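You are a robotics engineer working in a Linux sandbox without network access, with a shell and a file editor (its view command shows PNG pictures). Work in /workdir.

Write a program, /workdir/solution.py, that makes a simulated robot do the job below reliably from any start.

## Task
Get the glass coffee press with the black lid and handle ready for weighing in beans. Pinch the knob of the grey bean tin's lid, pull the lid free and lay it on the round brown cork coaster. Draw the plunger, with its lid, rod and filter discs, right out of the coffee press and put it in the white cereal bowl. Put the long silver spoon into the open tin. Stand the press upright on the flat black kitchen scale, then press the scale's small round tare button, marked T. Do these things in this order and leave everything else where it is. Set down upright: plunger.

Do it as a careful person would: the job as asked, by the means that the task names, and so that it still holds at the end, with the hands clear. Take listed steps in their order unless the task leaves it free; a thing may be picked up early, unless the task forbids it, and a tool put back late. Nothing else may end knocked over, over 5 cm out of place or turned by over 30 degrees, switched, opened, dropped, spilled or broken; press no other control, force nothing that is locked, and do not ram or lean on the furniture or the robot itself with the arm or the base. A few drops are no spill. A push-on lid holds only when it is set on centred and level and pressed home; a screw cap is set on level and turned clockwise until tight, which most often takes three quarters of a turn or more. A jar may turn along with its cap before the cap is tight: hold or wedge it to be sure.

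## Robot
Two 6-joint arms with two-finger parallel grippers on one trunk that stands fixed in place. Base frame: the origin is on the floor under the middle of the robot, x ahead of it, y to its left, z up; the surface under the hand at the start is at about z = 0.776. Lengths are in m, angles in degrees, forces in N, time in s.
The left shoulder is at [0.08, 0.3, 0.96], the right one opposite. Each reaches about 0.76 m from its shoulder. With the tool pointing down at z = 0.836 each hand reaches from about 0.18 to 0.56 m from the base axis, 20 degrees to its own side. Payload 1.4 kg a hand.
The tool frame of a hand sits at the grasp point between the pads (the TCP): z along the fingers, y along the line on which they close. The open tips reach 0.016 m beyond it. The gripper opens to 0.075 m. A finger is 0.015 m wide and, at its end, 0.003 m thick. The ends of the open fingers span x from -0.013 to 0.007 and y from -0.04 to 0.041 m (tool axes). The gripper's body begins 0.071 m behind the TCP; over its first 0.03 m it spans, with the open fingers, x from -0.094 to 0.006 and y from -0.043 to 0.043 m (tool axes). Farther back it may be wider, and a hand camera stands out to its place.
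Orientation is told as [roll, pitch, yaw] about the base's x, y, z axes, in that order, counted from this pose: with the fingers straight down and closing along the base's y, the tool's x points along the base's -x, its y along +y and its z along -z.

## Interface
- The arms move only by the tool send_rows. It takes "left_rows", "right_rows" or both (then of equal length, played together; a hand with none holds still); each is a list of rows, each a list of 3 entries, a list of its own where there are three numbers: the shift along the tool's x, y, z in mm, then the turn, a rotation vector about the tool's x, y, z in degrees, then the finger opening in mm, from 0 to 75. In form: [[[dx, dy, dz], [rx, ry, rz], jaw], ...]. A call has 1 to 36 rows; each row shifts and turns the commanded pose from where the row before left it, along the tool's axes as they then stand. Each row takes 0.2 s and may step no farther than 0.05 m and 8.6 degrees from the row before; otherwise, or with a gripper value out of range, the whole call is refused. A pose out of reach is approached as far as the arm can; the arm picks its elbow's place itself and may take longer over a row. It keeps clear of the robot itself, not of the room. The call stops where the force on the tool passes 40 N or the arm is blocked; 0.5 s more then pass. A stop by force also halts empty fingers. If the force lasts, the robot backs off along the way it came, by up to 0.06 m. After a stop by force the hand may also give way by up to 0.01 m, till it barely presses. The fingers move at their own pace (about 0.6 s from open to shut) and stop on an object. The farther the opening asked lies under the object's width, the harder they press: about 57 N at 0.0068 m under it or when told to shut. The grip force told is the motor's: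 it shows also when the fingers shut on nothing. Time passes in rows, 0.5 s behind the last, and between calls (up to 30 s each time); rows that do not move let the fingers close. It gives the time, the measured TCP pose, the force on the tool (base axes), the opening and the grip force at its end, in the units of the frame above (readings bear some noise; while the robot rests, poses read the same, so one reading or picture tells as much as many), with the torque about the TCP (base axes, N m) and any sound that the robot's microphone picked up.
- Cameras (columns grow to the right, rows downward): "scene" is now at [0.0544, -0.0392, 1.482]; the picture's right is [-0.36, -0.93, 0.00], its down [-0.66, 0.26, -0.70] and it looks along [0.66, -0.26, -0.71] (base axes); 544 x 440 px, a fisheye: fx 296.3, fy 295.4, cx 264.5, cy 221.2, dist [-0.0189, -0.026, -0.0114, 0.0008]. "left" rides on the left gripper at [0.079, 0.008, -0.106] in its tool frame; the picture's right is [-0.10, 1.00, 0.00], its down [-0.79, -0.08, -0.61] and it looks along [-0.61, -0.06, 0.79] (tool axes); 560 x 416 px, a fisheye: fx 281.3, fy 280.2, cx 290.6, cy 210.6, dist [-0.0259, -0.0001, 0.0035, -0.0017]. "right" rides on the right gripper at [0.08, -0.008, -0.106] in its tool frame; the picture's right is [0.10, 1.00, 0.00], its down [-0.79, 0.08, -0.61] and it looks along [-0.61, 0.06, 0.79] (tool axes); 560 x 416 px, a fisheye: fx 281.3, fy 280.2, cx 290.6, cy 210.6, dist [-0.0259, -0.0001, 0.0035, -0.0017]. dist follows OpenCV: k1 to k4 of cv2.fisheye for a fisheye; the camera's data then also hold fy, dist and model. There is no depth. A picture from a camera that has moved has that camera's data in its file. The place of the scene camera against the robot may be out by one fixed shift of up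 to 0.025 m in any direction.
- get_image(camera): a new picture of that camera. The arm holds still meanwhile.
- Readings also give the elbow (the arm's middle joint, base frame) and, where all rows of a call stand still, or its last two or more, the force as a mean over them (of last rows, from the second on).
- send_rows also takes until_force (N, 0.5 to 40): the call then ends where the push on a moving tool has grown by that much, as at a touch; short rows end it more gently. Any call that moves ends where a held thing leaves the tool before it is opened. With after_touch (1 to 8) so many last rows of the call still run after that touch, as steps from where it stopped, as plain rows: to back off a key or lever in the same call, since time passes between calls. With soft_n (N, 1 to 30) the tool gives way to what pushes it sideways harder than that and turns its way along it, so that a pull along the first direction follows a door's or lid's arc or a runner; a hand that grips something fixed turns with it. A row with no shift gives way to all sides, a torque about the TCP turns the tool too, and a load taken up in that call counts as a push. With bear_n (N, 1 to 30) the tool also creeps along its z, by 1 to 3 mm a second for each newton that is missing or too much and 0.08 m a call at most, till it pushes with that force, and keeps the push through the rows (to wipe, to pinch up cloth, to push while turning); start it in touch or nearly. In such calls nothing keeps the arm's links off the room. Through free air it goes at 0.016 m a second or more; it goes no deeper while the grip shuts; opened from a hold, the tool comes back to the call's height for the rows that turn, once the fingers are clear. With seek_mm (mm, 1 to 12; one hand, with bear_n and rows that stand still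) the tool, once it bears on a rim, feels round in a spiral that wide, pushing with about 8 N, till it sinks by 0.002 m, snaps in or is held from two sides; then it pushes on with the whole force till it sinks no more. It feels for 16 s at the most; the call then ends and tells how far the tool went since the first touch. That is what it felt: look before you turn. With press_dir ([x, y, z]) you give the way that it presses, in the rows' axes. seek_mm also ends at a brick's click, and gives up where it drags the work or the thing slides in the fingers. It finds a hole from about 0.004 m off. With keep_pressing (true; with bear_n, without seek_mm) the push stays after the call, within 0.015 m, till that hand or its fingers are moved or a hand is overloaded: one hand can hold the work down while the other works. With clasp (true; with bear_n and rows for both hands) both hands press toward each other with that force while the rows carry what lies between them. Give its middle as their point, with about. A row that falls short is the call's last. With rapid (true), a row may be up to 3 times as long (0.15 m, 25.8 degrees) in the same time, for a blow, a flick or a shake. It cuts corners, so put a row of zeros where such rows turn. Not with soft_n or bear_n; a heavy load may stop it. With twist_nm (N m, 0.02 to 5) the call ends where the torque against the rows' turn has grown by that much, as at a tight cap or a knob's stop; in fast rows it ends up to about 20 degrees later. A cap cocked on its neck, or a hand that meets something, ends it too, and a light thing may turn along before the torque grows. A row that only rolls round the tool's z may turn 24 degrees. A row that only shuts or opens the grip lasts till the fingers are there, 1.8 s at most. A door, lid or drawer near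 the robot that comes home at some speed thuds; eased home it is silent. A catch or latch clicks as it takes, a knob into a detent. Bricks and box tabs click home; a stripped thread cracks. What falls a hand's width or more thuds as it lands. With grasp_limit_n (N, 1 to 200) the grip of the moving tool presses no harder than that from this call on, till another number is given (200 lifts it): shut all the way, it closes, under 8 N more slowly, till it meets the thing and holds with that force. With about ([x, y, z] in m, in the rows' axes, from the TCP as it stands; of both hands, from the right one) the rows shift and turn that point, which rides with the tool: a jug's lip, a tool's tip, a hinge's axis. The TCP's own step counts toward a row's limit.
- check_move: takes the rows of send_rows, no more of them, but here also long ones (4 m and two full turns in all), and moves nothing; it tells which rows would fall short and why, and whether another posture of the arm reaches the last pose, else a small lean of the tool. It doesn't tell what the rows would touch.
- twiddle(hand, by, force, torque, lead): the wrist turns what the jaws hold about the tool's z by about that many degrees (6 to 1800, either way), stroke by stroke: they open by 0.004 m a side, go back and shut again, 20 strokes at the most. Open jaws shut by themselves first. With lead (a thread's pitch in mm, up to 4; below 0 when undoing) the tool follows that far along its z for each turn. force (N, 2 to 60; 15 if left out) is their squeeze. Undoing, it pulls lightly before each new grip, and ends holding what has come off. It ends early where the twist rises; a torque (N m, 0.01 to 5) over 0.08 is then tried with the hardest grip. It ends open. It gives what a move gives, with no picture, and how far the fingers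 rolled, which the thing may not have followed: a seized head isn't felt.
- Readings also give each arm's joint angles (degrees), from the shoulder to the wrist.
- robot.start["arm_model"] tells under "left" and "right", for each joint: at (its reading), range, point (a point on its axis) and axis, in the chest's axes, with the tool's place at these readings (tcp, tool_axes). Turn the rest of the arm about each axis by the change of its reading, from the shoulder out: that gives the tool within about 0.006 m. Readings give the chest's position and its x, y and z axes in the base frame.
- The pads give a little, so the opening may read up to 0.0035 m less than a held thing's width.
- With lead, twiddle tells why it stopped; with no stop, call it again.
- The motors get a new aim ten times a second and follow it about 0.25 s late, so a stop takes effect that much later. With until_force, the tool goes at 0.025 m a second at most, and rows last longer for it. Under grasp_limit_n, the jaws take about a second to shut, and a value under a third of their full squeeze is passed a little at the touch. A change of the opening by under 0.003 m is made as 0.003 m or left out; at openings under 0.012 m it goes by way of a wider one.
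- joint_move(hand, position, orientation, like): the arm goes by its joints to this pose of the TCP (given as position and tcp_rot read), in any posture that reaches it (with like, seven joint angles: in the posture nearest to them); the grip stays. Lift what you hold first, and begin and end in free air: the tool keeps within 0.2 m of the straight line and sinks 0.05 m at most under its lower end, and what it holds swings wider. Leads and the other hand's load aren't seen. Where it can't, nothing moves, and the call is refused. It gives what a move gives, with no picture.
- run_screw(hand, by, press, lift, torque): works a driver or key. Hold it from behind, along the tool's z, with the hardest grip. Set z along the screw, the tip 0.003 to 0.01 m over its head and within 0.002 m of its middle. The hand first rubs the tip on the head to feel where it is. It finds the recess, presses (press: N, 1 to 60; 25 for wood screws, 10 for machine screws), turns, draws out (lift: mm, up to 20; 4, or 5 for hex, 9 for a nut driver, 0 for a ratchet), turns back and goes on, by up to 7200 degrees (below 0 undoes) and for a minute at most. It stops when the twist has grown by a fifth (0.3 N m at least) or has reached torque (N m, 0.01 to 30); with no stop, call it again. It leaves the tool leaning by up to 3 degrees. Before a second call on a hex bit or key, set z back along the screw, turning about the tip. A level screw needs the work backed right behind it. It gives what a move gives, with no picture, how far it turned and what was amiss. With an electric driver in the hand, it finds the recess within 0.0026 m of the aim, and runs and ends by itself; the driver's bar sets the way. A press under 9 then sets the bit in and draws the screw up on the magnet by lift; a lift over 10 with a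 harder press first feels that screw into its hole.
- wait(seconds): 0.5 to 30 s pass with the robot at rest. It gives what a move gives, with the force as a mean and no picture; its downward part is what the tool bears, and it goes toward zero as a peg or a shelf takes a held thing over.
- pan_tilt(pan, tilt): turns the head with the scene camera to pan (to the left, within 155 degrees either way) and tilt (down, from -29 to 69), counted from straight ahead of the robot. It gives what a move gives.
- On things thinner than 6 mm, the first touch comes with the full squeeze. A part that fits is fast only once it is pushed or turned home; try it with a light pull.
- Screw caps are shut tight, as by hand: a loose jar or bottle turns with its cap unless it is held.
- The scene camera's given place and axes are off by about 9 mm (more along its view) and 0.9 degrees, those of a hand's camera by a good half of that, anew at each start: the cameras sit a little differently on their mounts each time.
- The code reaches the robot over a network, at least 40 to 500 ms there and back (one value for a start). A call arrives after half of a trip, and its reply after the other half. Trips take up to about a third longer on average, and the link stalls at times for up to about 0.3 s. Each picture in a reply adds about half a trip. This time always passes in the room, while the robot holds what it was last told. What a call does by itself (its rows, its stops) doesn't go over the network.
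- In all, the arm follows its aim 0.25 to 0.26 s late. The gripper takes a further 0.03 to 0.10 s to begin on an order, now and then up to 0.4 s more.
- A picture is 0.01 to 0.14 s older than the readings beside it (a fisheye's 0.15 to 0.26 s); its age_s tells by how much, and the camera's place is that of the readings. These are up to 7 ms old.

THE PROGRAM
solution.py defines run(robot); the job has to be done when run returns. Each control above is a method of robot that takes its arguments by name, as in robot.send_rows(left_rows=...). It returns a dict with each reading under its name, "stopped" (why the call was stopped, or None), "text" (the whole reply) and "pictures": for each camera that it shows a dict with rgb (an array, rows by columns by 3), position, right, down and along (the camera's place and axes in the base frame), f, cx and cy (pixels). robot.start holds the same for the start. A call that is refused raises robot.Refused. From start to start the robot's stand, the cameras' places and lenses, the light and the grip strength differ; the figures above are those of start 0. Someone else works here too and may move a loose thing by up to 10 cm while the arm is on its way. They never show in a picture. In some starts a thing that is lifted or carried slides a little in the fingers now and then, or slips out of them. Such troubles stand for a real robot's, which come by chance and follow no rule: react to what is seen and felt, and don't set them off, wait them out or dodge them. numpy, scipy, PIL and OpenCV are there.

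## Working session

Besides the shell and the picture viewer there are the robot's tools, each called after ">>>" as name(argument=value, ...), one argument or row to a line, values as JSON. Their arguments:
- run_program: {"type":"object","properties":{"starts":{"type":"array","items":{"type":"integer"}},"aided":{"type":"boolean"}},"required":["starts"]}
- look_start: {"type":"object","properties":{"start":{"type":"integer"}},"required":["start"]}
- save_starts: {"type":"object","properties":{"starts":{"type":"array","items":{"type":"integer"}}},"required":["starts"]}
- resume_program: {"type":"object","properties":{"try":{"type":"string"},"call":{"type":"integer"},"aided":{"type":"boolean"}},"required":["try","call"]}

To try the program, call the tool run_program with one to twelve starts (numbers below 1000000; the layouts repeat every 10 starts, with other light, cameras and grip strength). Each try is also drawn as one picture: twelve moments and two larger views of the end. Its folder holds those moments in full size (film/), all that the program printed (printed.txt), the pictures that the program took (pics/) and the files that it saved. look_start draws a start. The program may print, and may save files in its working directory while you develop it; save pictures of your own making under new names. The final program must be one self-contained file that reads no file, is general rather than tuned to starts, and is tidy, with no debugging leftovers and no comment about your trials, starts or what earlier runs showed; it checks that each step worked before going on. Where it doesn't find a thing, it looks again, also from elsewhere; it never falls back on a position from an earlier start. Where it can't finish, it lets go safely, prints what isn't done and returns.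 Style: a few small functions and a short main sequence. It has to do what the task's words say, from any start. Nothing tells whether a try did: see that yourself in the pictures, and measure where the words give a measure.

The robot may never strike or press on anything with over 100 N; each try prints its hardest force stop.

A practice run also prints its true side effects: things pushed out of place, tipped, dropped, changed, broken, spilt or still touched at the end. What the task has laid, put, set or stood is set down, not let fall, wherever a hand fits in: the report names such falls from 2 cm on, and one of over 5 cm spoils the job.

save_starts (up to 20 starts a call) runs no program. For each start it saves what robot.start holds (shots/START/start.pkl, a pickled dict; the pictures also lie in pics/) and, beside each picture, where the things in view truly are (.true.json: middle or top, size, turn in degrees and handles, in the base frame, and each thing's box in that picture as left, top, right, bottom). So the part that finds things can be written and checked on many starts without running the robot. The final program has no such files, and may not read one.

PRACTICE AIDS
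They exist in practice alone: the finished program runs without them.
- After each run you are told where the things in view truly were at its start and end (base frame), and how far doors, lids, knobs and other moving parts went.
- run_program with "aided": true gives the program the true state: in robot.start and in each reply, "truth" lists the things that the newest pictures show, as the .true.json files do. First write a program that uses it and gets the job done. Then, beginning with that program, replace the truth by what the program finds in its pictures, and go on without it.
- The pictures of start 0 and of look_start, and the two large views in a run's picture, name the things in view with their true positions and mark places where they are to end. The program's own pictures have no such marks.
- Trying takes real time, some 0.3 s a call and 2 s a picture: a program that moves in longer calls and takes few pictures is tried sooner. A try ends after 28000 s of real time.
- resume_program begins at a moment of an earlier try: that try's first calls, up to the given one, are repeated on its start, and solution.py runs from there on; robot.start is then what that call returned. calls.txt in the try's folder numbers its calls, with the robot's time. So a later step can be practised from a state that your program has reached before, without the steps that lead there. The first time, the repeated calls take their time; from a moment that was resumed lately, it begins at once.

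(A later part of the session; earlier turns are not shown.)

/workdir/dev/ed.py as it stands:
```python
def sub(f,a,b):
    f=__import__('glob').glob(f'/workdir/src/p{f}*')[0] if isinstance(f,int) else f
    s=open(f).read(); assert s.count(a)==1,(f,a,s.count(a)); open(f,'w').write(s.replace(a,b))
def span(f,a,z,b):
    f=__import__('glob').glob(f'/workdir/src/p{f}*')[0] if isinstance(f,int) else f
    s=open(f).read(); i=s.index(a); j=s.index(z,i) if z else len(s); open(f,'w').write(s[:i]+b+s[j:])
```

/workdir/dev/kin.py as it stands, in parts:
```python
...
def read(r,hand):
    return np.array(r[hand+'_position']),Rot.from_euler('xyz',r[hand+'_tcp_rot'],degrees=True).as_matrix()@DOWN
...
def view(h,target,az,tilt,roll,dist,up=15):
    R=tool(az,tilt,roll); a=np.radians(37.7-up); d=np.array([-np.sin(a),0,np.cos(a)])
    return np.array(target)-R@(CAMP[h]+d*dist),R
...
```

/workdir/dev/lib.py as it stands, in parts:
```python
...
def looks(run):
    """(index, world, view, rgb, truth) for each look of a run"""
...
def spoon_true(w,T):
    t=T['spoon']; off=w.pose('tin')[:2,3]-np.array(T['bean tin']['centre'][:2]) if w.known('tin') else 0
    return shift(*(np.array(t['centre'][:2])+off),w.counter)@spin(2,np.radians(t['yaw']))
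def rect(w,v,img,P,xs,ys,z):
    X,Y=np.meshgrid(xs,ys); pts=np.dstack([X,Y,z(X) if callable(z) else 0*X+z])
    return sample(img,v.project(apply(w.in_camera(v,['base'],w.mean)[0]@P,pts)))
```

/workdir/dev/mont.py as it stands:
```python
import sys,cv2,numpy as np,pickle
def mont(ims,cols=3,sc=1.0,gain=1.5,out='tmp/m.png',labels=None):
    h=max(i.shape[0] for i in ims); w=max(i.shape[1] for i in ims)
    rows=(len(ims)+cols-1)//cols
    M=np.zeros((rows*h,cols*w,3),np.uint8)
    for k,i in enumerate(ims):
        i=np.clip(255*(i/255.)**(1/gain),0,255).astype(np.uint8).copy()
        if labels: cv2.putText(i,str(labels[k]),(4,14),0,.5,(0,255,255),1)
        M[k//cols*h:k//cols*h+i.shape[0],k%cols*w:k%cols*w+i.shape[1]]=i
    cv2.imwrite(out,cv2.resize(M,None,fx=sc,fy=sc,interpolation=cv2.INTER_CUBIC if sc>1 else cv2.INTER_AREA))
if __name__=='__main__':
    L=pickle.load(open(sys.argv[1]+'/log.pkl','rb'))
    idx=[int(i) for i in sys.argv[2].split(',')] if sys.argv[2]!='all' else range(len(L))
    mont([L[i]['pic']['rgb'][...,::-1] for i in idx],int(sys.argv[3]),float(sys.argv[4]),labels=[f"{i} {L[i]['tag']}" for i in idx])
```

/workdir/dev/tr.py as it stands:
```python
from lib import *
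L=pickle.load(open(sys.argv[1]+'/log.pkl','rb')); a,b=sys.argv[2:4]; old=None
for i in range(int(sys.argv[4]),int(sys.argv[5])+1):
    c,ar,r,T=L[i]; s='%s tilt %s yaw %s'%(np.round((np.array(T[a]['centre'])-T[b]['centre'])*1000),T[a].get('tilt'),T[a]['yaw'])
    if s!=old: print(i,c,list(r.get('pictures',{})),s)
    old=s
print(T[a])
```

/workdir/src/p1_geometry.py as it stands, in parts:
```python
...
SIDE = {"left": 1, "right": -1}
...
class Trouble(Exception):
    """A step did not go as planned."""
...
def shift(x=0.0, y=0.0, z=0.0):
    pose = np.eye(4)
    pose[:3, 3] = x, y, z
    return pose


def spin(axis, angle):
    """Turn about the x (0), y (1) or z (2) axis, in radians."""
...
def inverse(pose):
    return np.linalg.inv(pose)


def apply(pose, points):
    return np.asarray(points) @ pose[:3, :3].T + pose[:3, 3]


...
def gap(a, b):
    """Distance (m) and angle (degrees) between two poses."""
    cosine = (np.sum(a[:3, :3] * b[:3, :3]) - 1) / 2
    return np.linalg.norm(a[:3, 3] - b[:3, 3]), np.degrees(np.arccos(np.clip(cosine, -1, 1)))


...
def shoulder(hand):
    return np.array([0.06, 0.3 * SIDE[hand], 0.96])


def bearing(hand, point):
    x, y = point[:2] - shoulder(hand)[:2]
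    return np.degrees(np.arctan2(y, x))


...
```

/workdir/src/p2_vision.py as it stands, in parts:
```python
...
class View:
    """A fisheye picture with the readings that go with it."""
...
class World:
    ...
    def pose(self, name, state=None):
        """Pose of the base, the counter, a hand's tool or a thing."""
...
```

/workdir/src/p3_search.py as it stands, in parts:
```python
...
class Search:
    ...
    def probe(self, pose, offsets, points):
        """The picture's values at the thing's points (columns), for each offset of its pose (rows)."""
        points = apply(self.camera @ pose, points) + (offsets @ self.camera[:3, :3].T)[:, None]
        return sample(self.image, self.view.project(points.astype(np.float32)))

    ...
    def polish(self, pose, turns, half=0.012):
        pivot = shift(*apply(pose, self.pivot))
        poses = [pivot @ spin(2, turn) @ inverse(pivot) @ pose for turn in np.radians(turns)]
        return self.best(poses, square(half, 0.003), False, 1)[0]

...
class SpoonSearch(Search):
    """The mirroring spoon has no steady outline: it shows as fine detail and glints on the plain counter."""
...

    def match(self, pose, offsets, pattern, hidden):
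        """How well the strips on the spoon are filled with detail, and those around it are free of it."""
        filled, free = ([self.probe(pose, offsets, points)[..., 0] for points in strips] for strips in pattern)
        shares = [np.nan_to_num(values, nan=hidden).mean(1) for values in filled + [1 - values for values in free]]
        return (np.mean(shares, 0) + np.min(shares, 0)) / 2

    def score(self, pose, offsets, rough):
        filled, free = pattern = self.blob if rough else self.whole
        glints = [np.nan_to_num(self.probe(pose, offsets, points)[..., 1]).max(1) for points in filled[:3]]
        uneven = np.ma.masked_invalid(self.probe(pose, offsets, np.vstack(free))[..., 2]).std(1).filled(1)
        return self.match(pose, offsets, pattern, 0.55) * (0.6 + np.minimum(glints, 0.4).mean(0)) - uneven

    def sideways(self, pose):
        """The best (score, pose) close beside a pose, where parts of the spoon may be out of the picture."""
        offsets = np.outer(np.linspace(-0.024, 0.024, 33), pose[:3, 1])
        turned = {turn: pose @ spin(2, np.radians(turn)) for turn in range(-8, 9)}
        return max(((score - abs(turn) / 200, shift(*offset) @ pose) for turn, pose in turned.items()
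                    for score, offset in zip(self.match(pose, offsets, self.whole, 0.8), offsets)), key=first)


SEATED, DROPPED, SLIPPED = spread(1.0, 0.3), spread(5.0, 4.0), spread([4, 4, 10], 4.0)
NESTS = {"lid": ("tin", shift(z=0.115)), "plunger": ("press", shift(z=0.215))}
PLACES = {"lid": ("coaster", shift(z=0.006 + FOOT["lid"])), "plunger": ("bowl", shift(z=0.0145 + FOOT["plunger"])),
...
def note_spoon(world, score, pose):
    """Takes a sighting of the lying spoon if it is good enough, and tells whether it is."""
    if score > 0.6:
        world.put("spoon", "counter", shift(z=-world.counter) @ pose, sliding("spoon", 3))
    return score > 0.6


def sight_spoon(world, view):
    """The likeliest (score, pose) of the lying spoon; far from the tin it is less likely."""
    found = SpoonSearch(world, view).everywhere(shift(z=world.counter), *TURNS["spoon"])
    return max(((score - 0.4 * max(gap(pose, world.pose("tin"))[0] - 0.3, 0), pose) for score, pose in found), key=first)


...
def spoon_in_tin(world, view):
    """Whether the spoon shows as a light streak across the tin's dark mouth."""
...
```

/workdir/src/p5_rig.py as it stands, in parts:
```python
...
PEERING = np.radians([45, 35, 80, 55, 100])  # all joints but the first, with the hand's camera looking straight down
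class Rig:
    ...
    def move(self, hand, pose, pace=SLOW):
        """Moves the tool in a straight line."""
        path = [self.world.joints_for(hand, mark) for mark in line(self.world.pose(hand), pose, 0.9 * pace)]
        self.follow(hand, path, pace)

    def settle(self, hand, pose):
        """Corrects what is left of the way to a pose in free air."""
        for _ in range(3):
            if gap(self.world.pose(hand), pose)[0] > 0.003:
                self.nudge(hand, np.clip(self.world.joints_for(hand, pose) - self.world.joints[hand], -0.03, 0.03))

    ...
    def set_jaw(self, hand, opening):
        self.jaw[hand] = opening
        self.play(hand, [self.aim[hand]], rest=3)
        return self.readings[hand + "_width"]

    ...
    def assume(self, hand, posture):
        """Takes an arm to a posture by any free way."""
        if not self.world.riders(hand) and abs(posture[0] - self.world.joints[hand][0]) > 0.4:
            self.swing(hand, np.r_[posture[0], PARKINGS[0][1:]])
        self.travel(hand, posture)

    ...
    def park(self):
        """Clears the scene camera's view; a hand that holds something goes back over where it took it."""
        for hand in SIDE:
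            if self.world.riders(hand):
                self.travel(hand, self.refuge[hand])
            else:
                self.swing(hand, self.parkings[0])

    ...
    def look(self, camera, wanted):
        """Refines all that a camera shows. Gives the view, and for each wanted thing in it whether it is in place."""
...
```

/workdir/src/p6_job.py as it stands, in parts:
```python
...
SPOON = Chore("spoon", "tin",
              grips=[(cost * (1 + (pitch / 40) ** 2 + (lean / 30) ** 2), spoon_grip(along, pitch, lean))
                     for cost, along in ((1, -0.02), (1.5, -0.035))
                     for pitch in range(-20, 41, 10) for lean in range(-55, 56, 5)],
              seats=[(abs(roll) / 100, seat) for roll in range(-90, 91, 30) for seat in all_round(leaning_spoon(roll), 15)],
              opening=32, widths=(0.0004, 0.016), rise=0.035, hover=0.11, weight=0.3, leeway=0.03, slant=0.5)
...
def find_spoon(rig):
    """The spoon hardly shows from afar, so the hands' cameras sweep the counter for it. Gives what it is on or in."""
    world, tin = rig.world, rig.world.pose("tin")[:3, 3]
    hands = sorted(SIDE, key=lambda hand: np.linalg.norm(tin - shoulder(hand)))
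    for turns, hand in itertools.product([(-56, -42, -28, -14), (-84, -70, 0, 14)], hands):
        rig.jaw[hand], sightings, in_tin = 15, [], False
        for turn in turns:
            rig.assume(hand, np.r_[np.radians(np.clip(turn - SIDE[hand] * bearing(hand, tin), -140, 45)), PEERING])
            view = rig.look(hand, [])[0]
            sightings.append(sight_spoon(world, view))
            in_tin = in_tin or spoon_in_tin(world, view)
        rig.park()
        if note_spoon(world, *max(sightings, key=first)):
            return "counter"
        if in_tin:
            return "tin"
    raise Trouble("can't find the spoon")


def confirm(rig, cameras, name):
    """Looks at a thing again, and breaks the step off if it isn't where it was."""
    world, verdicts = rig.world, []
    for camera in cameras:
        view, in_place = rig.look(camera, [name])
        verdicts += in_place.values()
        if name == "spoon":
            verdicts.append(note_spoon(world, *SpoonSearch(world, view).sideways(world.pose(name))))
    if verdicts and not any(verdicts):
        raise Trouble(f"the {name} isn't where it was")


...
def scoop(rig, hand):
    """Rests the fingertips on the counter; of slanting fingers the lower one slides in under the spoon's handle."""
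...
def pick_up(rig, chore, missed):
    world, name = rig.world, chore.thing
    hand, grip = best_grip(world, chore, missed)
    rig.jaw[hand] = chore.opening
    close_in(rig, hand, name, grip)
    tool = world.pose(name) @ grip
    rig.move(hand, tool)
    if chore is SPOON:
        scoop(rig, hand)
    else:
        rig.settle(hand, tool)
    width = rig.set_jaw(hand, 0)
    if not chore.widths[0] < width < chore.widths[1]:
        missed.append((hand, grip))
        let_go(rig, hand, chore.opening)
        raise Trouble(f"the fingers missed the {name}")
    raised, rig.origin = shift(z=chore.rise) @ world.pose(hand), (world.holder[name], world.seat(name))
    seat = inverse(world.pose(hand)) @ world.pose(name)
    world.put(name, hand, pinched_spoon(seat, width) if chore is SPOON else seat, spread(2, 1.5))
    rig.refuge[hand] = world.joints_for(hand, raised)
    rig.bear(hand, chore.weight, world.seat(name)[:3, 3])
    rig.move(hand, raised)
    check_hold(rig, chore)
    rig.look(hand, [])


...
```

```bash
cd /workdir; export OMP_NUM_THREADS=1; awk '/DONE plunger/{f=1} f' runs/031_start11/out.txt | grep -E "spoon|TROUBLE|look.* left" | cut -c1-100 | head -44; python dev/tr.py runs/031_start11 spoon 'bean tin' 60 300;  python - <<'E'
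import pickle
L=pickle.load(open('runs/031_start11/log.pkl','rb'))
for i in [*range(95,102)]:
    r=L[i][2]
    if 'left_position' in r: print(i,r['left_position'],r['left_tcp_rot'],r['left_force'],r['left_width'],r['stopped'])
E
```

```text
  spoon True 0.73 (11,5,-1 y1)
  not yet spoon
GRIP spoon left z [ 0.17  0.75 -0.63] cpu 28
  look 24 left left:0.84/112 lid:0.69/88(10,2,-1) 
  spoon True 0.81 (5,5,-2 y0)
  look 25 left left:0.78/112 lid:0.78/38(10,2,-1) 
  spoon True 0.78 (5,5,-2 y1)
TROUBLE stopped in row 1 (left hand): the force on the tool passed its limit at 40 N (the readings a
  spoon False 0.56 (-3,9,-2 y25 t0/14)
  look 31 left left:0.68/113 lid:0.68/77w0.24(11,2,-1) 
  look 32 left left:0.60/113 lid:0.73/135(10,2,0) 
  look 33 left left:0.67/113 lid:0.70/132(9,2,0) scale:0.69/81(14,-1,-1 y0) tin:0.65/95(10,0,-1) 
  look 34 left left:0.71/113 lid:0.84/76(9,2,-1) press:0.74/125(11,-3,-1 y1) scale:0.64/120(14,-1,-1
  spoon True 0.63 (12,16,-1 y2 t0/14)
  not yet spoon
GRIP spoon left z [-0.17  0.81 -0.56] cpu 52
  look 35 left left:0.83/113 lid:0.82/79(9,2,-1) 
  spoon False 0.58 (12,16,-1 y2 t0/14)
TROUBLE the spoon isn't where it was
  spoon True 0.63 (13,11,-2 y2 t0/14)
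  not yet spoon
GRIP spoon left z [-0.17  0.81 -0.56] cpu 65
  look 41 left left:0.34/114w0.35 lid:0.75/81(9,2,-1) 
  spoon False 0.59 (13,11,-2 y2 t0/14)
TROUBLE the spoon isn't where it was
  spoon False 0.55 (13,11,-2 y2 t0/14)
  look 47 left left:0.65/114 lid:0.63/76(9,2,-1) 
  look 48 left left:0.69/115 lid:0.70/135(9,2,-1) 
  look 49 left left:0.67/115 lid:0.73/132(9,2,-1) scale:0.68/83(14,-1,-1 y0) tin:0.67/95(10,0,-1) 
  look 50 left left:0.68/115 lid:0.78/70(9,2,-1) press:0.74/124(11,-3,-2 y1) scale:0.64/120(14,-1,-1
  spoon True 0.61 (13,7,-2 y7 t0/14)
  not yet spoon
GRIP spoon left z [-0.17  0.81 -0.56] cpu 88
  look 51 left left:0.82/113 lid:0.72/87(9,2,-1) 
  spoon False 0.51 (13,7,-2 y7 t0/14)
TROUBLE the spoon isn't where it was
  spoon False 0.54 (13,7,-2 y7 t0/14)
  look 57 left left:0.67/115 lid:0.72/80w0.39(9,2,-1) 
  look 58 left left:0.69/115 lid:0.70/135(9,2,-1) 
  look 59 left left:0.65/115 lid:0.72/132(9,2,-1) scale:0.72/86(14,-1,-1 y0) tin:0.68/95(10,0,-1) 
  look 60 left left:0.66/115 lid:0.81/77(9,2,-1) press:0.77/122(11,-3,-2 y1) scale:0.64/120(14,-1,-2
  spoon True 0.65 (12,3,-2 y7 t0/14)
  not yet spoon
GRIP spoon left z [-0.    0.82 -0.57] cpu 108
60 get_image ['right'] [ 91. 123. -36.] tilt 0 yaw -95.0
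99 send_rows [] [ 93. 122. -36.] tilt 14 yaw -95.0
100 send_rows [] [ 92. 123. -36.] tilt 1 yaw -115.0
101 send_rows [] [ 99. 119. -36.] tilt 14 yaw -119.0
{'name': 'spoon', 'centre': [0.683, -0.072, 0.79], 'size': [0.189, 0.039, 0.018], 'yaw': -119.0, 'tilt': 14, 'foot_top_z': [0.777, 0.804], 'handles': [[0.696, -0.049, 0.79]]}
96 [0.6733, -0.046, 0.8053] [-51.3, 5.1, 75.6] [-7.1, 3.4, 4.0] 0.032 None
97 [0.6728, -0.0458, 0.8039] [-50.9, 4.9, 75.5] [-2.5, 0.9, 4.7] 0.032 None
98 [0.6744, -0.0461, 0.8037] [-50.2, 4.7, 75.5] [-9.8, 5.5, 7.6] 0.032 None
99 [0.6782, -0.0477, 0.8029] [-51.1, 5.0, 75.2] [-11.4, 5.9, 9.0] 0.0316 None
100 [0.6789, -0.0493, 0.7988] [-51.2, 5.2, 75.2] [-0.4, 0.8, 0.8] 0.0132 stopped in row 1 (left hand): the force on the tool passed its limit at 40 N (the readings are from after the stop); the commanded pose is now the measured one
101 [0.2905, 0.1794, 1.0612] [-0.6, -32.2, -27.0] [2.0, 1.0, 1.6] 0.0 None
```

```bash
cd /workdir; export OMP_NUM_THREADS=1; cat > dev/t30.py <<'E'
from lib import *
# rectified spoon views: run:idx,...
ims=[]
for arg in sys.argv[1:]:
    run,idx=arg.split(':'); idx=list(map(int,idx.split(',')))
    for n,w,v,rgb,T in looks('runs/'+run):
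        if n not in idx: continue
        P=spoon_true(w,T); S=SpoonSearch(w,v); sc,Q=S.sideways(P)
        f,fr=([S.probe(Q,np.zeros((1,3)),p)[...,0] for p in st] for st in S.whole)
        print(run,n,'side %.2f'%sc,'full %.2f'%S.polish(P,range(-9,10,3),0.024)[0],np.round([np.nanmean(x) for x in f],2),np.round([1-np.nanmean(x) for x in fr],2),np.round((inverse(P)@Q)[:2,3]*1000))
        xs,ys=np.arange(-.14,.14,.0007),np.arange(-.05,.05,.0007); z=lambda X:np.interp(X,[-0.075, 0.018], [0.0015, 0.0165])
        a=rect(w,v,rgb,Q,xs,ys,z)[...,::-1]; b=np.nan_to_num(rect(w,v,S.image[...,0],Q,xs,ys,z),nan=.5)
        b=np.dstack([b*255]*3).astype(np.uint8)
        for k,st in enumerate(S.whole):
            for p in np.vstack(st): cv2.circle(b,(int((p[0]+.14)/.0007),int((p[1]+.05)/.0007)),1,(0,255*k,255-255*k),-1)
        ims.append(np.hstack([a,b]))
cv2.imwrite('tmp/m.png',np.vstack(ims))
E
python dev/t30.py 031_start11:24,30,33,35,41 030_start84:38,44; awk '/DONE plunger/{f=1} f' runs/031_start9/out.txt | grep -E "spoon|TROUBLE|look.* (left|right)|search" | cut -c1-80 | sed -E 's/^  (look [0-9]+ [a-z]+).*/\1/' | tr '\n' ' ' | cut -c1-4000;  python dev/tr.py runs/031_start9 spoon 'bean tin' 60 240
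```

```text
031_start11 24 side 0.81 full 0.59 [0.84 1.   0.87 1.   0.83] [ nan 0.8  0.82 0.78 0.89] [-0. -4.]
031_start11 30 side 0.75 full 0.56 [0.91 0.98 0.67 1.   0.96] [ nan 0.89 0.75 0.84 0.94] [ 0. -3.]
031_start11 33 side 0.66 full 0.56 [0.96 1.   0.81 0.7  0.71] [0.59 0.79 0.81 0.8  0.94] [0. 0.]
031_start11 35 side 0.54 full 0.34 [0.49 0.46 0.98 0.34 0.97] [ nan 0.88 0.53 0.64 0.9 ] [  0. -12.]
031_start11 41 side 0.53 full 0.35 [0.56 0.45 0.98 0.38 0.93] [ nan 0.89 0.49 0.63 0.74] [  0. -12.]
030_start84 38 side 0.80 full 0.60 [0.77 0.84 0.96 0.94 0.78] [ nan 0.91 0.78 0.78  nan] [  0. -20.]
030_start84 44 side 0.81 full 0.57 [0.77 0.95 0.86 0.86 0.92] [ nan 0.89 0.84 0.78  nan] [ -0. -18.]
look 19 right     search [(0.47, [0.59, -0.86]), (0.44, [0.67, -0.34]), (0.43, [0.6, -0.22])] look 20 right     search [(0.53, [0.67, -0.11]), (0.51, [0.67, -0.09]), (0.48, [0.78, -0.83])] look 21 right     search [(0.67, [0.67, -0.08]), (0.56, [0.67, -0.11]), (0.46, [0.67, -0.11])] look 22 right     search [(0.67, [0.67, -0.08]), (0.59, [0.66, -0.1]), (0.49, [0.67, -0.12])]   spoon True 0.67 (3,3,-5 y1)   not yet spoon GRIP spoon left z [ 0.17  0.7  -0.7 ] cpu 28 look 23 left   spoon True 0.79 (-2,3,-4 y-3) look 24 left   spoon False 0.54 (2,101,-4 y-4) TROUBLE the spoon isn't where it was look 26 right     search [(0.49, [0.59, -0.84]), (0.48, [0.65, -0.33]), (0.41, [0.56, -0.92])] look 27 right     search [(0.64, [0.66, -0.19]), (0.53, [0.78, -0.82]), (0.52, [0.78, -0.82])] look 28 right     search [(0.61, [0.66, -0.18]), (0.42, [0.67, -0.21]), (0.37, [0.69, -0.55])] look 29 right     search [(0.56, [0.67, -0.18]), (0.52, [0.66, -0.14]), (0.47, [0.66, -0.22])]   spoon True 0.64 (2,-6,-4 y2)   not yet spoon GRIP spoon right z [ 0.17  0.56 -0.81] cpu 41 look 30 right   spoon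 True 0.75 (2,-6,-4 y0) look 31 right   spoon True 0.76 (-22,-4,-4 y5) TROUBLE this grip doesn't reach the spoon look 33 right     search [(0.49, [0.65, -0.32]), (0.46, [0.58, -0.87]), (0.41, [0.55, -0.84])] look 34 right     search [(0.64, [0.66, -0.19]), (0.58, [0.78, -0.82]), (0.48, [0.89, -0.79])] look 35 right     search [(0.59, [0.66, -0.18]), (0.37, [0.6, -0.13]), (0.36, [0.69, -0.53])] look 36 right     search [(0.59, [0.66, -0.18]), (0.54, [0.67, -0.14]), (0.45, [0.66, -0.23])]   spoon True 0.64 (3,-5,-5 y0)   not yet spoon GRIP spoon right z [ 0.17  0.63 -0.75] cpu 53 look 37 right   spoon True 0.75 (3,-5,-4 y0) look 38 right   spoon True 0.78 (-21,-3,-4 y4)   released lid(1,3,-3) plunger(8,-4,-3 t1/2) press(5,-2,-3 y1) scale(8,1,-3 y0)  TROUBLE the fingers missed the spoon look 40 right     search [(0.46, [0.58, -0.87]), (0.41, [0.55, -0.85]), (0.39, [0.92, -0.76])] look 41 right     search [(0.55, [0.68, -0.19]), (0.53, [0.77, -0.82]), (0.47, [0.9, -0.79])] look 42 right     search [(0.57, [0.68, -0.18]), (0.37, [0.65, -0.56]), (0.36, [0.61, -0.15])] look 43 right     search [(0.48, [0.67, -0.18]), (0.41, [0.67, -0.21]), (0.38, [0.48, 0.13])]   spoon False 0.57 (-35,-1,-4 y15 t0/14) look 44 left     search [(0.51, [0.61, 0.23]), (0.39, [0.62, 0.2]), (0.39, [0.39, -0.07])] look 45 left     search [(0.41, [0.38, -0.16]), (0.37, [0.46, -0.09]), (0.36, [0.27, 0.41])] look 46 left     search [(0.6, [0.68, -0.16]), (0.4, [0.44, -0.24]), (0.39, [0.34, -0.23])] look 47 left     search [(0.52, [0.4, -0.35]), (0.46, [0.68, -0.13]), (0.44, [0.41, -0.44])]   spoon False 0.60 (-35,-1,-4 y15 t0/14) look 48 right     search [(0.5, [0.57, -0.92]), (0.43, [0.35, -0.8]), (0.42, [0.37, -0.76])] look 49 right     search [(0.4, [0.81, -1.07]), (0.39, [0.89, -0.75]), (0.38, [0.34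, -1.0])] look 50 right     search [(0.4, [0.35, -0.34]), (0.39, [0.49, 0.25]), (0.38, [0.36, -0.27])] look 51 right     search [(0.4, [0.77, 0.88]), (0.39, [0.83, 0.91]), (0.35, [0.31, -0.24])]   spoon False 0.40 (-35,-1,-4 y15 t0/14) look 52 left     search [(0.41, [0.54, 0.6]), (0.37, [0.58, 0.62]), (0.35, [0.62, 0.57])] look 53 left     search [(0.38, [0.75, 0.72]), (0.37, [0.38, 0.01]), (0.37, [0.19, 0.33])] look 54 left     search [(0.44, [0.69, -0.32]), (0.43, [0.36, -0.51]), (0.43, [0.41, -0.44])] look 55 left     search [(0.47, [0.69, -0.32]), (0.46, [0.32, -0.48]), (0.43, [0.36, -0.5])]   spoon False 0.47 (-35,-1,-4 y15 t0/14) TROUBLE can't find the spoon look 57 right     search [(0.44, [0.58, -0.87]), (0.4, [0.36, -0.65]), (0.4, [0.65, -0.31])] look 58 right     search [(0.59, [0.78, -0.82]), (0.57, [0.68, -0.19]), (0.47, [0.89, -0.79])] look 59 right     search [(0.61, [0.68, -0.18]), (0.37, [0.56, -0.52]), (0.36, [0.5, -0.06])] look 60 right     search [(0.54, [0.68, -0.18]), (0.44, [0.69, -0.16]), (0.39, [0.66, -0.21])]   spoon True 0.61 (3,2,-4 y2 t0/14)   not yet spoon TROUB
60 get_image ['right'] [ 94. 120. -36.] tilt 0 yaw -97.0
91 send_rows [] [ 91.  51. -36.] tilt 0 yaw -97.0
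92 get_image ['left'] [ 90.  22. -36.] tilt 0 yaw -96.0
139 send_rows [] [ 87.  22. -36.] tilt 17 yaw -97.0
141 send_rows [] [104.  20. -36.] tilt 14 yaw -107.0
{'name': 'spoon', 'centre': [0.674, -0.184, 0.791], 'size': [0.189, 0.039, 0.018], 'yaw': -107.0, 'tilt': 14, 'foot_top_z': [0.777, 0.805], 'handles': [[0.682, -0.159, 0.791]]}/workdir/dev/t30.py:10: RuntimeWarning: Mean of empty slice
  print(run,n,'side %.2f'%sc,'full %.2f'%S.polish(P,range(-9,10,3),0.024)[0],np.round([np.nanmean(x) for x in f],2),np.round([1-np.nanmean(x) for x in fr],2),np.round((inverse(P)@Q)[:2,3]*1000))
```

View /workdir/tmp/m.png

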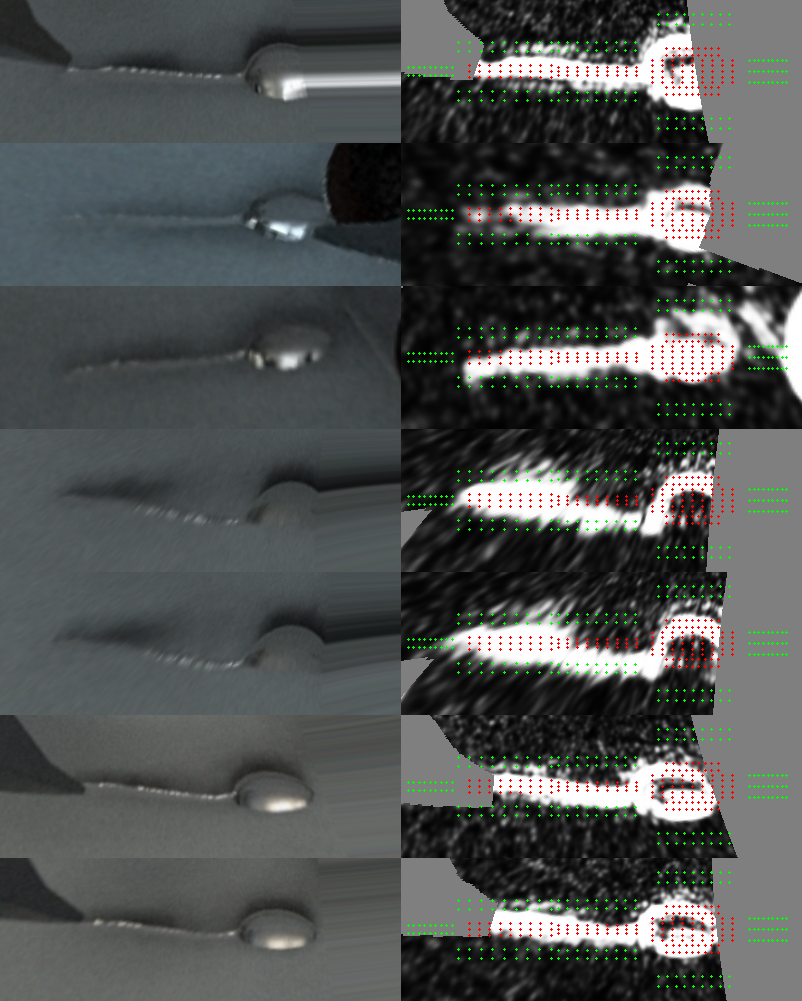

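```bash
cd /workdir; export OMP_NUM_THREADS=1; python -W ignore dev/t30.py 031_start9:30,31,38,42,46 031_start5:24,25 031_start222:26
```

```text
031_start9 30 side 0.78 full 0.45 [ nan 0.98 0.96 0.67  nan] [ nan 0.92 0.85 0.75 0.87] [0. 0.]
031_start9 31 side 0.81 full 0.43 [ nan 0.93 0.87  nan  nan] [ nan 0.91 0.88 0.81 0.88] [ 0. -2.]
031_start9 38 side 0.81 full 0.42 [ nan  nan 0.93  nan  nan] [ nan 0.87 0.93 0.88 0.83] [-0.  5.]
031_start9 42 side 0.82 full 0.61 [0.98 0.99 0.95 0.97 0.96] [0.68 0.78 0.82 0.86 0.92] [0. 0.]
031_start9 46 side 0.75 full 0.58 [1.   1.   0.96 1.    nan] [0.65 0.57 0.69 0.76 0.95] [0. 3.]
031_start5 24 side 0.84 full 0.58 [0.95 1.   0.88 1.   1.  ] [ nan 0.96 0.89 0.82 0.98] [  0. -12.]
031_start5 25 side 0.84 full 0.61 [0.8  0.96 0.93 1.   0.98] [ nan 0.97 0.9  0.8  0.98] [-0. -9.]
031_start222 26 side 0.81 full 0.58 [0.76 0.99 0.85 0.81 0.76] [ nan 0.91 0.89 0.86 0.93] [ 0. -3.]
```

View /workdir/tmp/m.png

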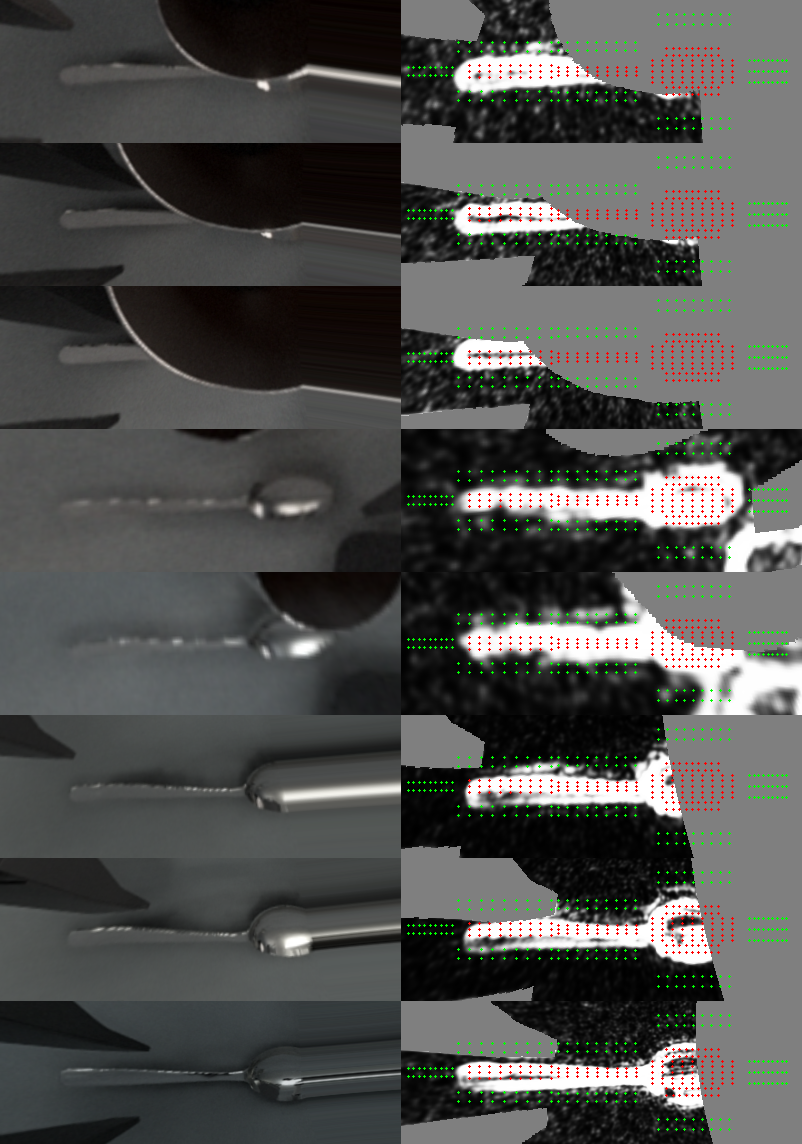

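```bash
cd /workdir; export OMP_NUM_THREADS=1; cat > dev/t31.py <<'E'
from lib import *
import re
D=[]
for run in sorted(glob.glob('runs/0[23]*')):
    try: lines=open(run+'/out.txt').read().split('\n')
    except Exception: continue
    idx=[]; g=False
    for a,b in zip(lines,lines[1:]):
        if a.startswith('GRIP'): g='spoon' in a
        if 'scene' in a: g=False
        m=re.match(r'  look (\d+) (left|right)',a)
        if g and m and b.startswith('  spoon'): idx.append(int(m.group(1)))
    if not idx: continue
    try:
        for n,w,v,rgb,T in looks(run):
            if n in idx and 'spoon' in T:
                S=SpoonSearch(w,v); S.image=S.image.astype(np.float32); S.view=copy.copy(v); S.view.lit=None; S.view.maps=None
                D.append((run[5:],n,S,spoon_true(w,T),T['spoon']['tilt']))
    except Exception as e: print(run,e)
print(len(D)); pickle.dump([(a,b,dict(image=S.image,camera=S.camera,view=vars(S.view)),P,t) for a,b,S,P,t in D],open('tmp/close.pkl','wb'))
E
python dev/t31.py; ls -la tmp/close.pkl
```

```text
162
-rw-r--r-- 1 agent agent 452999998 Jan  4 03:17 tmp/close.pkl
```

```bash
cd /workdir; export OMP_NUM_THREADS=1; cat > dev/t32.py <<'E'
from lib import *
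D=pickle.load(open('tmp/close.pkl','rb'))
def mk(d):
    S=SpoonSearch.__new__(SpoonSearch); S.image=d['image']; S.camera=d['camera']; S.view=View.__new__(View); vars(S.view).update(d['view']); return S
def new(hid,pen):
    def f(self,pose):
        sides=np.linspace(-0.024, 0.024, 33); offsets = np.outer(sides, pose[:3, 1])
        turned = {turn: pose @ spin(2, np.radians(turn)) for turn in range(-8, 9)}
        _,best=max(((score - abs(turn) / 200, shift(*offset) @ pose) for turn, pose in turned.items()
                    for score, offset in zip(self.match(pose, offsets, self.whole, hid)-pen*abs(sides), offsets)), key=first)
        return self.match(best,np.zeros((1,3)),self.whole,.8)[0],best
    return f
def new2(hf,hr,pen):
    def f(self,pose):
        sides=np.linspace(-0.024, 0.024, 33); offsets = np.outer(sides, pose[:3, 1])
        def m(pose):
            filled, free = ([self.probe(pose, offsets, points)[..., 0] for points in strips] for strips in self.whole)
            shares = [np.nan_to_num(v, nan=hf).mean(1) for v in filled] + [np.nan_to_num(1-v, nan=hr).mean(1) for v in free]
            return np.mean(shares,0)
        turned = {turn: pose @ spin(2, np.radians(turn)) for turn in range(-8, 9)}
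        _,best=max(((score - abs(turn) / 400, shift(*offset) @ pose) for turn, pose in turned.items()
                    for score, offset in zip(m(pose)-pen*abs(sides), offsets)), key=first)
        return self.match(best,np.zeros((1,3)),self.whole,.8)[0],best
    return f
V={'old':SpoonSearch.sideways,'h.55':new(.55,1),'h.8p3':new(.8,3),'m.5':new2(.5,.85,.5),'m.4':new2(.4,.85,1)}
for name,f in V.items():
    rng=np.random.default_rng(0); pos=[];neg=[];ax=[]
    for run,n,d,P,t in D:
        S=mk(d)
        for k in range(2):
            s,Q=f(S,P@shift(*rng.normal(0,.004,2))@spin(2,rng.normal(0,.04))); E=inverse(P)@Q
            pos.append((s,1000*apply(E,[-.02,0,0])[1],np.degrees(E[1,0]),run,n))
        a=rng.uniform(0,7); r=rng.uniform(.05,.1); neg.append(f(S,P@shift(r*np.cos(a),r*np.sin(a)))[0]); ax.append(f(S,P@shift(r*np.sign(a-3.5)))[0])
    A=np.array([p[:3] for p in pos])
    print(name,'pos',np.round(np.percentile(A[:,0],[1,3,5,10,50]),2),'|y|',np.round(np.percentile(abs(A[:,1]),[50,80,90,97])),'yaw',np.round(np.percentile(abs(A[:,2]),[50,90,97])),'neg',np.round(np.percentile(neg,[50,90,97,100]),2),'axial',np.round(np.percentile(ax,[50,90,97,100]),2))
    print('  bad',sorted({(p[3],p[4],round(p[1]/5)*5) for p in pos if p[0]<.6 or abs(p[1])>16}))
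E
python -W ignore dev/t32.py | sed "s/_start/:/g; s/[' ]//g"
```

```text
oldpos[0.50.530.640.730.81]|y|[2.8.14.20.]yaw[1.4.6.]neg[0.390.690.730.8]axial[0.620.720.740.8]
bad[(022:54,32,-15),(026:66,36,-5),(026:66,47,-5),(026:66,54,-5),(030:84,24,-20),(030:84,25,-15),(030:84,31,-20),(030:84,32,-15),(030:84,38,-20),(030:84,38,-15),(030:84,44,-20),(030:84,50,-20),(030:84,56,-25),(030:84,62,-20),(030:84,68,-20),(031:11,35,-10),(031:11,41,-10),(031:11,51,-15),(031:11,61,-10),(031:11,61,-5),(031:11,88,-10),(031:11,98,-10),(031:84,25,-20)]
h.55pos[0.530.560.650.710.79]|y|[2.8.14.18.]yaw[1.3.5.]neg[0.390.680.720.8]axial[0.640.710.730.8]
bad[(020:15,26,-15),(022:54,32,-15),(026:66,47,-5),(030:84,25,-15),(030:84,31,-20),(030:84,38,-20),(030:84,38,-15),(030:84,44,-20),(030:84,44,-15),(030:84,50,-15),(030:84,56,-25),(030:84,62,-20),(030:84,68,-20),(031:11,35,-10),(031:11,41,-10),(031:11,51,-15),(031:11,61,-10),(031:11,88,-10),(031:11,98,-15),(031:11,98,-10),(031:84,25,-20)]
h.8p3pos[0.530.570.660.740.81]|y|[2.8.12.19.]yaw[1.4.6.]neg[0.380.70.740.8]axial[0.640.730.750.8]
bad[(026:66,47,-5),(030:84,24,-20),(030:84,25,-15),(030:84,31,-20),(030:84,32,-15),(030:84,38,-20),(030:84,38,-15),(030:84,44,-20),(030:84,50,-20),(030:84,56,-20),(030:84,62,-20),(030:84,68,-20),(031:11,35,-10),(031:11,41,-10),(031:11,41,-5),(031:11,51,-10),(031:11,61,-5),(031:11,88,-10),(031:11,88,-5),(031:11,98,-10),(031:84,25,-20)]
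m.5pos[0.520.540.620.720.81]|y|[2.7.14.19.]yaw[1.4.6.]neg[0.380.670.730.8]axial[0.590.720.740.8]
bad[(020:15,26,-15),(026:66,36,-5),(026:66,47,-5),(030:84,24,-20),(030:84,25,-15),(030:84,31,-20),(030:84,38,-20),(030:84,44,-20),(030:84,50,-20),(030:84,56,-25),(030:84,62,-25),(030:84,62,-20),(030:84,68,-20),(031:11,35,-10),(031:11,41,-5),(031:11,41,0),(031:11,51,-10),(031:11,61,-5),(031:11,88,-5),(031:11,98,-5),(031:84,25,-20)]
m.4pos[0.470.540.620.720.81]|y|[2.6.14.19.]yaw[1.4.6.]neg[0.370.670.730.8]axial[0.60.720.740.8]
bad[(020:15,26,-20),(026:66,36,-5),(026:66,47,-5),(026:66,47,0),(026:66,54,0),(030:84,24,-20),(030:84,24,-15),(030:84,31,-20),(030:84,38,-20),(030:84,38,-15),(030:84,44,-20),(030:84,50,-20),(030:84,56,-25),(030:84,62,-25),(030:84,62,-20),(030:84,68,-20),(031:11,35,-10),(031:11,35,0),(031:11,41,0),(031:11,51,-10),(031:11,61,-5),(031:11,88,-5),(031:11,98,-5),(031:84,25,-20)]
```

```bash
cd /workdir; export OMP_NUM_THREADS=1; cat > dev/t33.py <<'E'
from lib import *
D=pickle.load(open('tmp/close.pkl','rb'))
def mk(d):
    S=SpoonSearch.__new__(SpoonSearch); S.image=d['image']; S.camera=d['camera']; S.view=View.__new__(View); vars(S.view).update(d['view']); return S
def new(hf,hr,wmin,pen):
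    def f(self,pose):
        grid=np.array(list(itertools.product(np.linspace(-.1,.1,21),np.linspace(-0.024, 0.024, 17),[0]))); offsets = grid@pose[:3,:3].T
        def m(pose):
            filled, free = ([self.probe(pose, offsets, points)[..., 0] for points in strips] for strips in self.whole)
            shares = [np.nan_to_num(v, nan=hf).mean(1) for v in filled] + [np.nan_to_num(1-v, nan=hr).mean(1) for v in free]
            return (1-wmin)*np.mean(shares,0)+wmin*np.min(shares,0)
        turned = {turn: pose @ spin(2, np.radians(turn)) for turn in range(-8, 9,2)}
        sc=np.array([m(p)-pen*np.linalg.norm(grid,axis=1)-abs(t)/400 for t,p in turned.items()]); i,k=np.unravel_index(sc.argmax(),sc.shape)
        best=shift(*offsets[k])@list(turned.values())[i]
        return self.match(best,np.zeros((1,3)),self.whole,.8)[0],best,sc.max()
    return f
V={'a':new(.55,.55,.5,.2),'b':new(.6,.85,0,.15),'c':new(.7,.85,.5,.2),'d':new(.8,.8,.5,.3),'e':new(.7,.85,.25,.15)}
for name,f in V.items():
    if name not in sys.argv[1]: continue
    rng=np.random.default_rng(0); pos=[];neg=[];ax=[]
    for run,n,d,P,t in D:
        S=mk(d)
        G=P@shift(*rng.normal(0,.004,2))@spin(2,rng.normal(0,.04)); s,Q,r=f(S,G); E=inverse(P)@Q
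        pos.append((s,1000*apply(E,[-.02,0,0])[1],np.degrees(E[1,0]),E[0,3]*1000,gap(G,Q)[0],r,run,n))
        a=rng.uniform(0,7); r=rng.uniform(.05,.1)
        for l,G in ((neg,P@shift(r*np.cos(a),r*np.sin(a))),(ax,P@shift(r*np.sign(a-3.5)))):
            s,Q,_=f(S,G); l.append([s>t and gap(G,Q)[0]<.032 and gap(P,Q)[0]>.025 for t in (.45,.5,.6)])
    A=np.array([p[:6] for p in pos])
    print(name,'pos',np.round(np.percentile(A[:,0],[1,3,5,10,50]),2),'rank',np.round(np.percentile(A[:,5],[1,3,5,10,50]),2),'|y|',np.round(np.percentile(abs(A[:,1]),[50,80,90,97])),'x',np.round(np.percentile(A[:,3],[1,5,50,95,99])),'falsely ok: neg',np.sum(neg,0),'axial',np.sum(ax,0))
    print('  bad',[(p[6].replace('_start',':'),p[7],round(p[3])) for p in pos if p[0]<.5 or p[4]>.032])
E
python -W ignore dev/t33.py ab > tmp/a.txt & python -W ignore dev/t33.py cde; wait; cat tmp/a.txt
```

```text
c pos [0.66 0.69 0.73 0.76 0.81] rank [0.64 0.66 0.69 0.74 0.8 ] |y| [ 3.  9. 14. 20.] x [-20. -14.  -4.  36.  84.] falsely ok: neg [4 4 4] axial [4 4 4]
  bad [('022:17', 26, 36), ('022:54', 44, 60), ('026:66', 54, 35), ('030:215', 39, 42), ('030:84', 68, 72), ('031:11', 41, 36), ('031:11', 51, 106), ('031:11', 61, 42), ('031:11', 88, 39), ('031:11', 98, 102)]
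d pos [0.66 0.7  0.74 0.77 0.81] rank [0.65 0.67 0.73 0.75 0.81] |y| [ 2.  9. 14. 20.] x [-21. -11.  -2.  36.  84.] falsely ok: neg [1 1 1] axial [4 4 4]
  bad [('022:54', 44, 70), ('026:66', 54, 35), ('030:215', 39, 102), ('030:84', 38, -22), ('030:84', 68, 72), ('031:11', 41, 36), ('031:11', 51, 106), ('031:11', 61, 42), ('031:11', 88, 39), ('031:11', 98, 32), ('031:215', 25, 39)]
e pos [0.66 0.69 0.73 0.75 0.81] rank [0.68 0.7  0.73 0.77 0.83] |y| [ 3.  9. 15. 20.] x [-19. -13.  -5.  31. 102.] falsely ok: neg [4 4 4] axial [2 2 2]
  bad [('026:66', 54, 35), ('030:215', 39, 102), ('030:84', 68, 72), ('031:11', 41, 96), ('031:11', 51, 106), ('031:11', 61, 42), ('031:11', 88, 99), ('031:11', 98, 102)]
a pos [0.61 0.64 0.68 0.72 0.8 ] rank [0.57 0.59 0.61 0.63 0.67] |y| [ 3.  8. 13. 19.] x [-27. -15.  -7.   1.   4.] falsely ok: neg [5 5 5] axial [2 2 1]
  bad [('030:84', 68, 62)]
b pos [0.58 0.61 0.66 0.71 0.8 ] rank [0.72 0.74 0.75 0.78 0.86] |y| [ 3.  8. 13. 19.] x [-21. -15.  -6.   1.   5.] falsely ok: neg [2 2 2] axial [1 1 1]
  bad [('030:84', 68, -9), ('031:9', 24, -39)]
```

```bash
cd /workdir/dev; export OMP_NUM_THREADS=1; python - <<'E'
from ed import *
sub(3,"def match(self, pose, offsets, pattern, hidden):","def match(self, pose, offsets, pattern):")
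sub(3,"nan=hidden","nan=0.55")
sub(3,"pattern, 0.55) *","pattern) *")
span(3,"    def sideways(","\n\nSEATED",'''    def sideways(self, pose):
        """The best (score, pose) close beside a pose; the score is nil if the spoon has moved along its length."""
        lengthwise = np.r_[0, 0.04:0.11:0.015, -0.04:-0.11:-0.015]
        steps = np.array(list(itertools.product(lengthwise, np.linspace(-0.024, 0.024, 33), [0])))
        turns = np.radians(range(-8, 9))
        scores = np.array([self.match(pose @ spin(2, turn), steps @ pose[:3, :3].T, self.whole) for turn in turns])
        scores -= 0.15 * abs(turns)[:, None] + 0.2 * np.linalg.norm(steps, axis=1)
        i, k = np.unravel_index(np.argmax(scores), scores.shape)
        return scores[i, k] * (steps[k, 0] == 0), pose @ shift(*steps[k]) @ spin(2, turns[i])
''')
sub(3,"    if score > 0.6:\n        world.put","    if score > 0.5:\n        world.put")
sub(3,"return score > 0.6","return score > 0.5")
span(6,"    hands = sorted(SIDE, key","def confirm",'''    hands, sightings = sorted(SIDE, key=lambda hand: np.linalg.norm(tin - shoulder(hand))), []
    for turns, hand in itertools.product([(-56, -42, -28, -14), (-84, -70, 0, 14)], hands):
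        rig.jaw[hand], in_tin = 15, False
        for turn in turns:
            rig.assume(hand, np.r_[np.radians(np.clip(turn - SIDE[hand] * bearing(hand, tin), -140, 45)), PEERING])
            view = rig.look(hand, [])[0]
            sightings.append(sight_spoon(world, view))
            in_tin = in_tin or spoon_in_tin(world, view)
        rig.park()
        score, pose = max(sightings, key=first)
        if score > 0.6:
            break
        if in_tin:
            return "tin"
    if not note_spoon(world, score, pose):
        raise Trouble("can't find the spoon")
    return "counter"


''')
sub(6,'''    tool = world.pose(name) @ grip
    rig.move(hand, tool)
    if chore is SPOON:
        scoop(rig, hand)
    else:
        rig.settle(hand, tool)
    width = rig.set_jaw(hand, 0)
''','''    tool, width = world.pose(name) @ grip, 0.0
    with suppress(Trouble):
        rig.move(hand, tool)
        if chore is SPOON:
            scoop(rig, hand)
        else:
            rig.settle(hand, tool)
        width = rig.set_jaw(hand, 0)
''')
E
cd ..; cat > dev/t34.py <<'E'
from lib import *
D=pickle.load(open('tmp/close.pkl','rb'))
def mk(d):
    S=SpoonSearch.__new__(SpoonSearch); S.image=d['image']; S.camera=d['camera']; S.view=View.__new__(View); vars(S.view).update(d['view']); return S
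rng=np.random.default_rng(1); pos=[];neg=[];ax=[]
for run,n,d,P,t in D:
    S=mk(d)
    s,Q=S.sideways(P@shift(*rng.normal(0,.004,2))@spin(2,rng.normal(0,.04))); E=inverse(P)@Q
    pos.append((s,1000*apply(E,[-.02,0,0])[1],np.degrees(E[1,0]),run,n))
    a=rng.uniform(0,7); r=rng.uniform(.05,.1); neg.append(S.sideways(P@shift(r*np.cos(a),r*np.sin(a)))[0]); ax.append(S.sideways(P@shift(r*np.sign(a-3.5)))[0])
A=np.array([p[:3] for p in pos])
print('pos',np.round(np.percentile(A[:,0],[1,3,5,10,50]),2),'|y|',np.round(np.percentile(abs(A[:,1]),[50,80,90,97])),'yaw',np.round(np.percentile(abs(A[:,2]),[50,90,97])),'neg',sum(np.array(neg)>.5),'axial',sum(np.array(ax)>.5))
print([(p[3],p[4],round(p[0],2)) for p in pos if p[0]<.55])
E
python -W ignore dev/t34.py; python - <<'E'
import pickle,glob
for d in sorted(glob.glob('runs/031*')):
    L=pickle.load(open(d+'/log.pkl','rb'))
    for i in range(92,145):
        c,a,r,T=L[i]
        for h in ('left','right'):
            if c=='send_rows' and h+'_rows' in a and a[h+'_rows'][0][2]==0 and L[i-1][2].get(h+'_width',0)>.03 and r[h+'_position'][2]<.83: print(d,L[i-1][2][h+'_position'],r[h+'_position'],r[h+'_tcp_rot'][0],r[h+'_width'])
E
cat > solution.py <<'E'
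def run(robot):
    for j in (27,22,17,12,8,4,0):
        r=robot.send_rows(left_rows=[[[0,0,0],[0,0,0],j]]*2)
        print(r['left_position'],r['left_force'],r['left_width'],r['left_gripper_force'],r['stopped'],[(x['centre'],x['yaw'],x['tilt']) for x in r['truth'] if x['name']=='spoon'])
    raise SystemExit('diagnosis only')
E
```

```text
pos [0.   0.   0.   0.63 0.67] |y| [ 3.  9. 13. 17.] yaw [1. 3. 4.] neg 3 axial 0
[('026_start66', 47, np.float32(0.0)), ('026_start66', 54, np.float32(0.0)), ('031_start11', 35, np.float32(0.0)), ('031_start11', 41, np.float32(0.0)), ('031_start11', 51, np.float32(0.0)), ('031_start11', 61, np.float32(0.0)), ('031_start11', 88, np.float32(0.0)), ('031_start11', 98, np.float32(0.0)), ('031_start9', 24, np.float32(0.0)), ('031_start9', 37, np.float32(0.0)), ('031_start9', 38, np.float32(0.0))]
runs/031_start11 [0.6782, -0.0477, 0.8029] [0.6789, -0.0493, 0.7988] -51.2 0.0132
runs/031_start215 [0.6658, -0.0263, 0.8164] [0.6672, -0.0265, 0.8109] -43.8 0.0016
runs/031_start222 [0.5651, 0.2475, 0.7902] [0.5609, 0.2477, 0.7886] -5.6 0.0077
runs/031_start34 [0.674, 0.0201, 0.8019] [0.6756, 0.0197, 0.7948] -34.3 0.0018
runs/031_start45 [0.6664, -0.0216, 0.8163] [0.6766, -0.0232, 0.8175] -45.2 0.0016
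runs/031_start5 [0.6668, -0.0196, 0.8163] [0.6735, -0.0201, 0.8125] -45.9 0.0019
runs/031_start84 [0.669, 0.0047, 0.8043] [0.6775, 0.0039, 0.8021] -37.8 0.0017
runs/031_start9 [0.634, -0.1426, 0.813] [0.6418, -0.1461, 0.8038] -42.4 0.0
```

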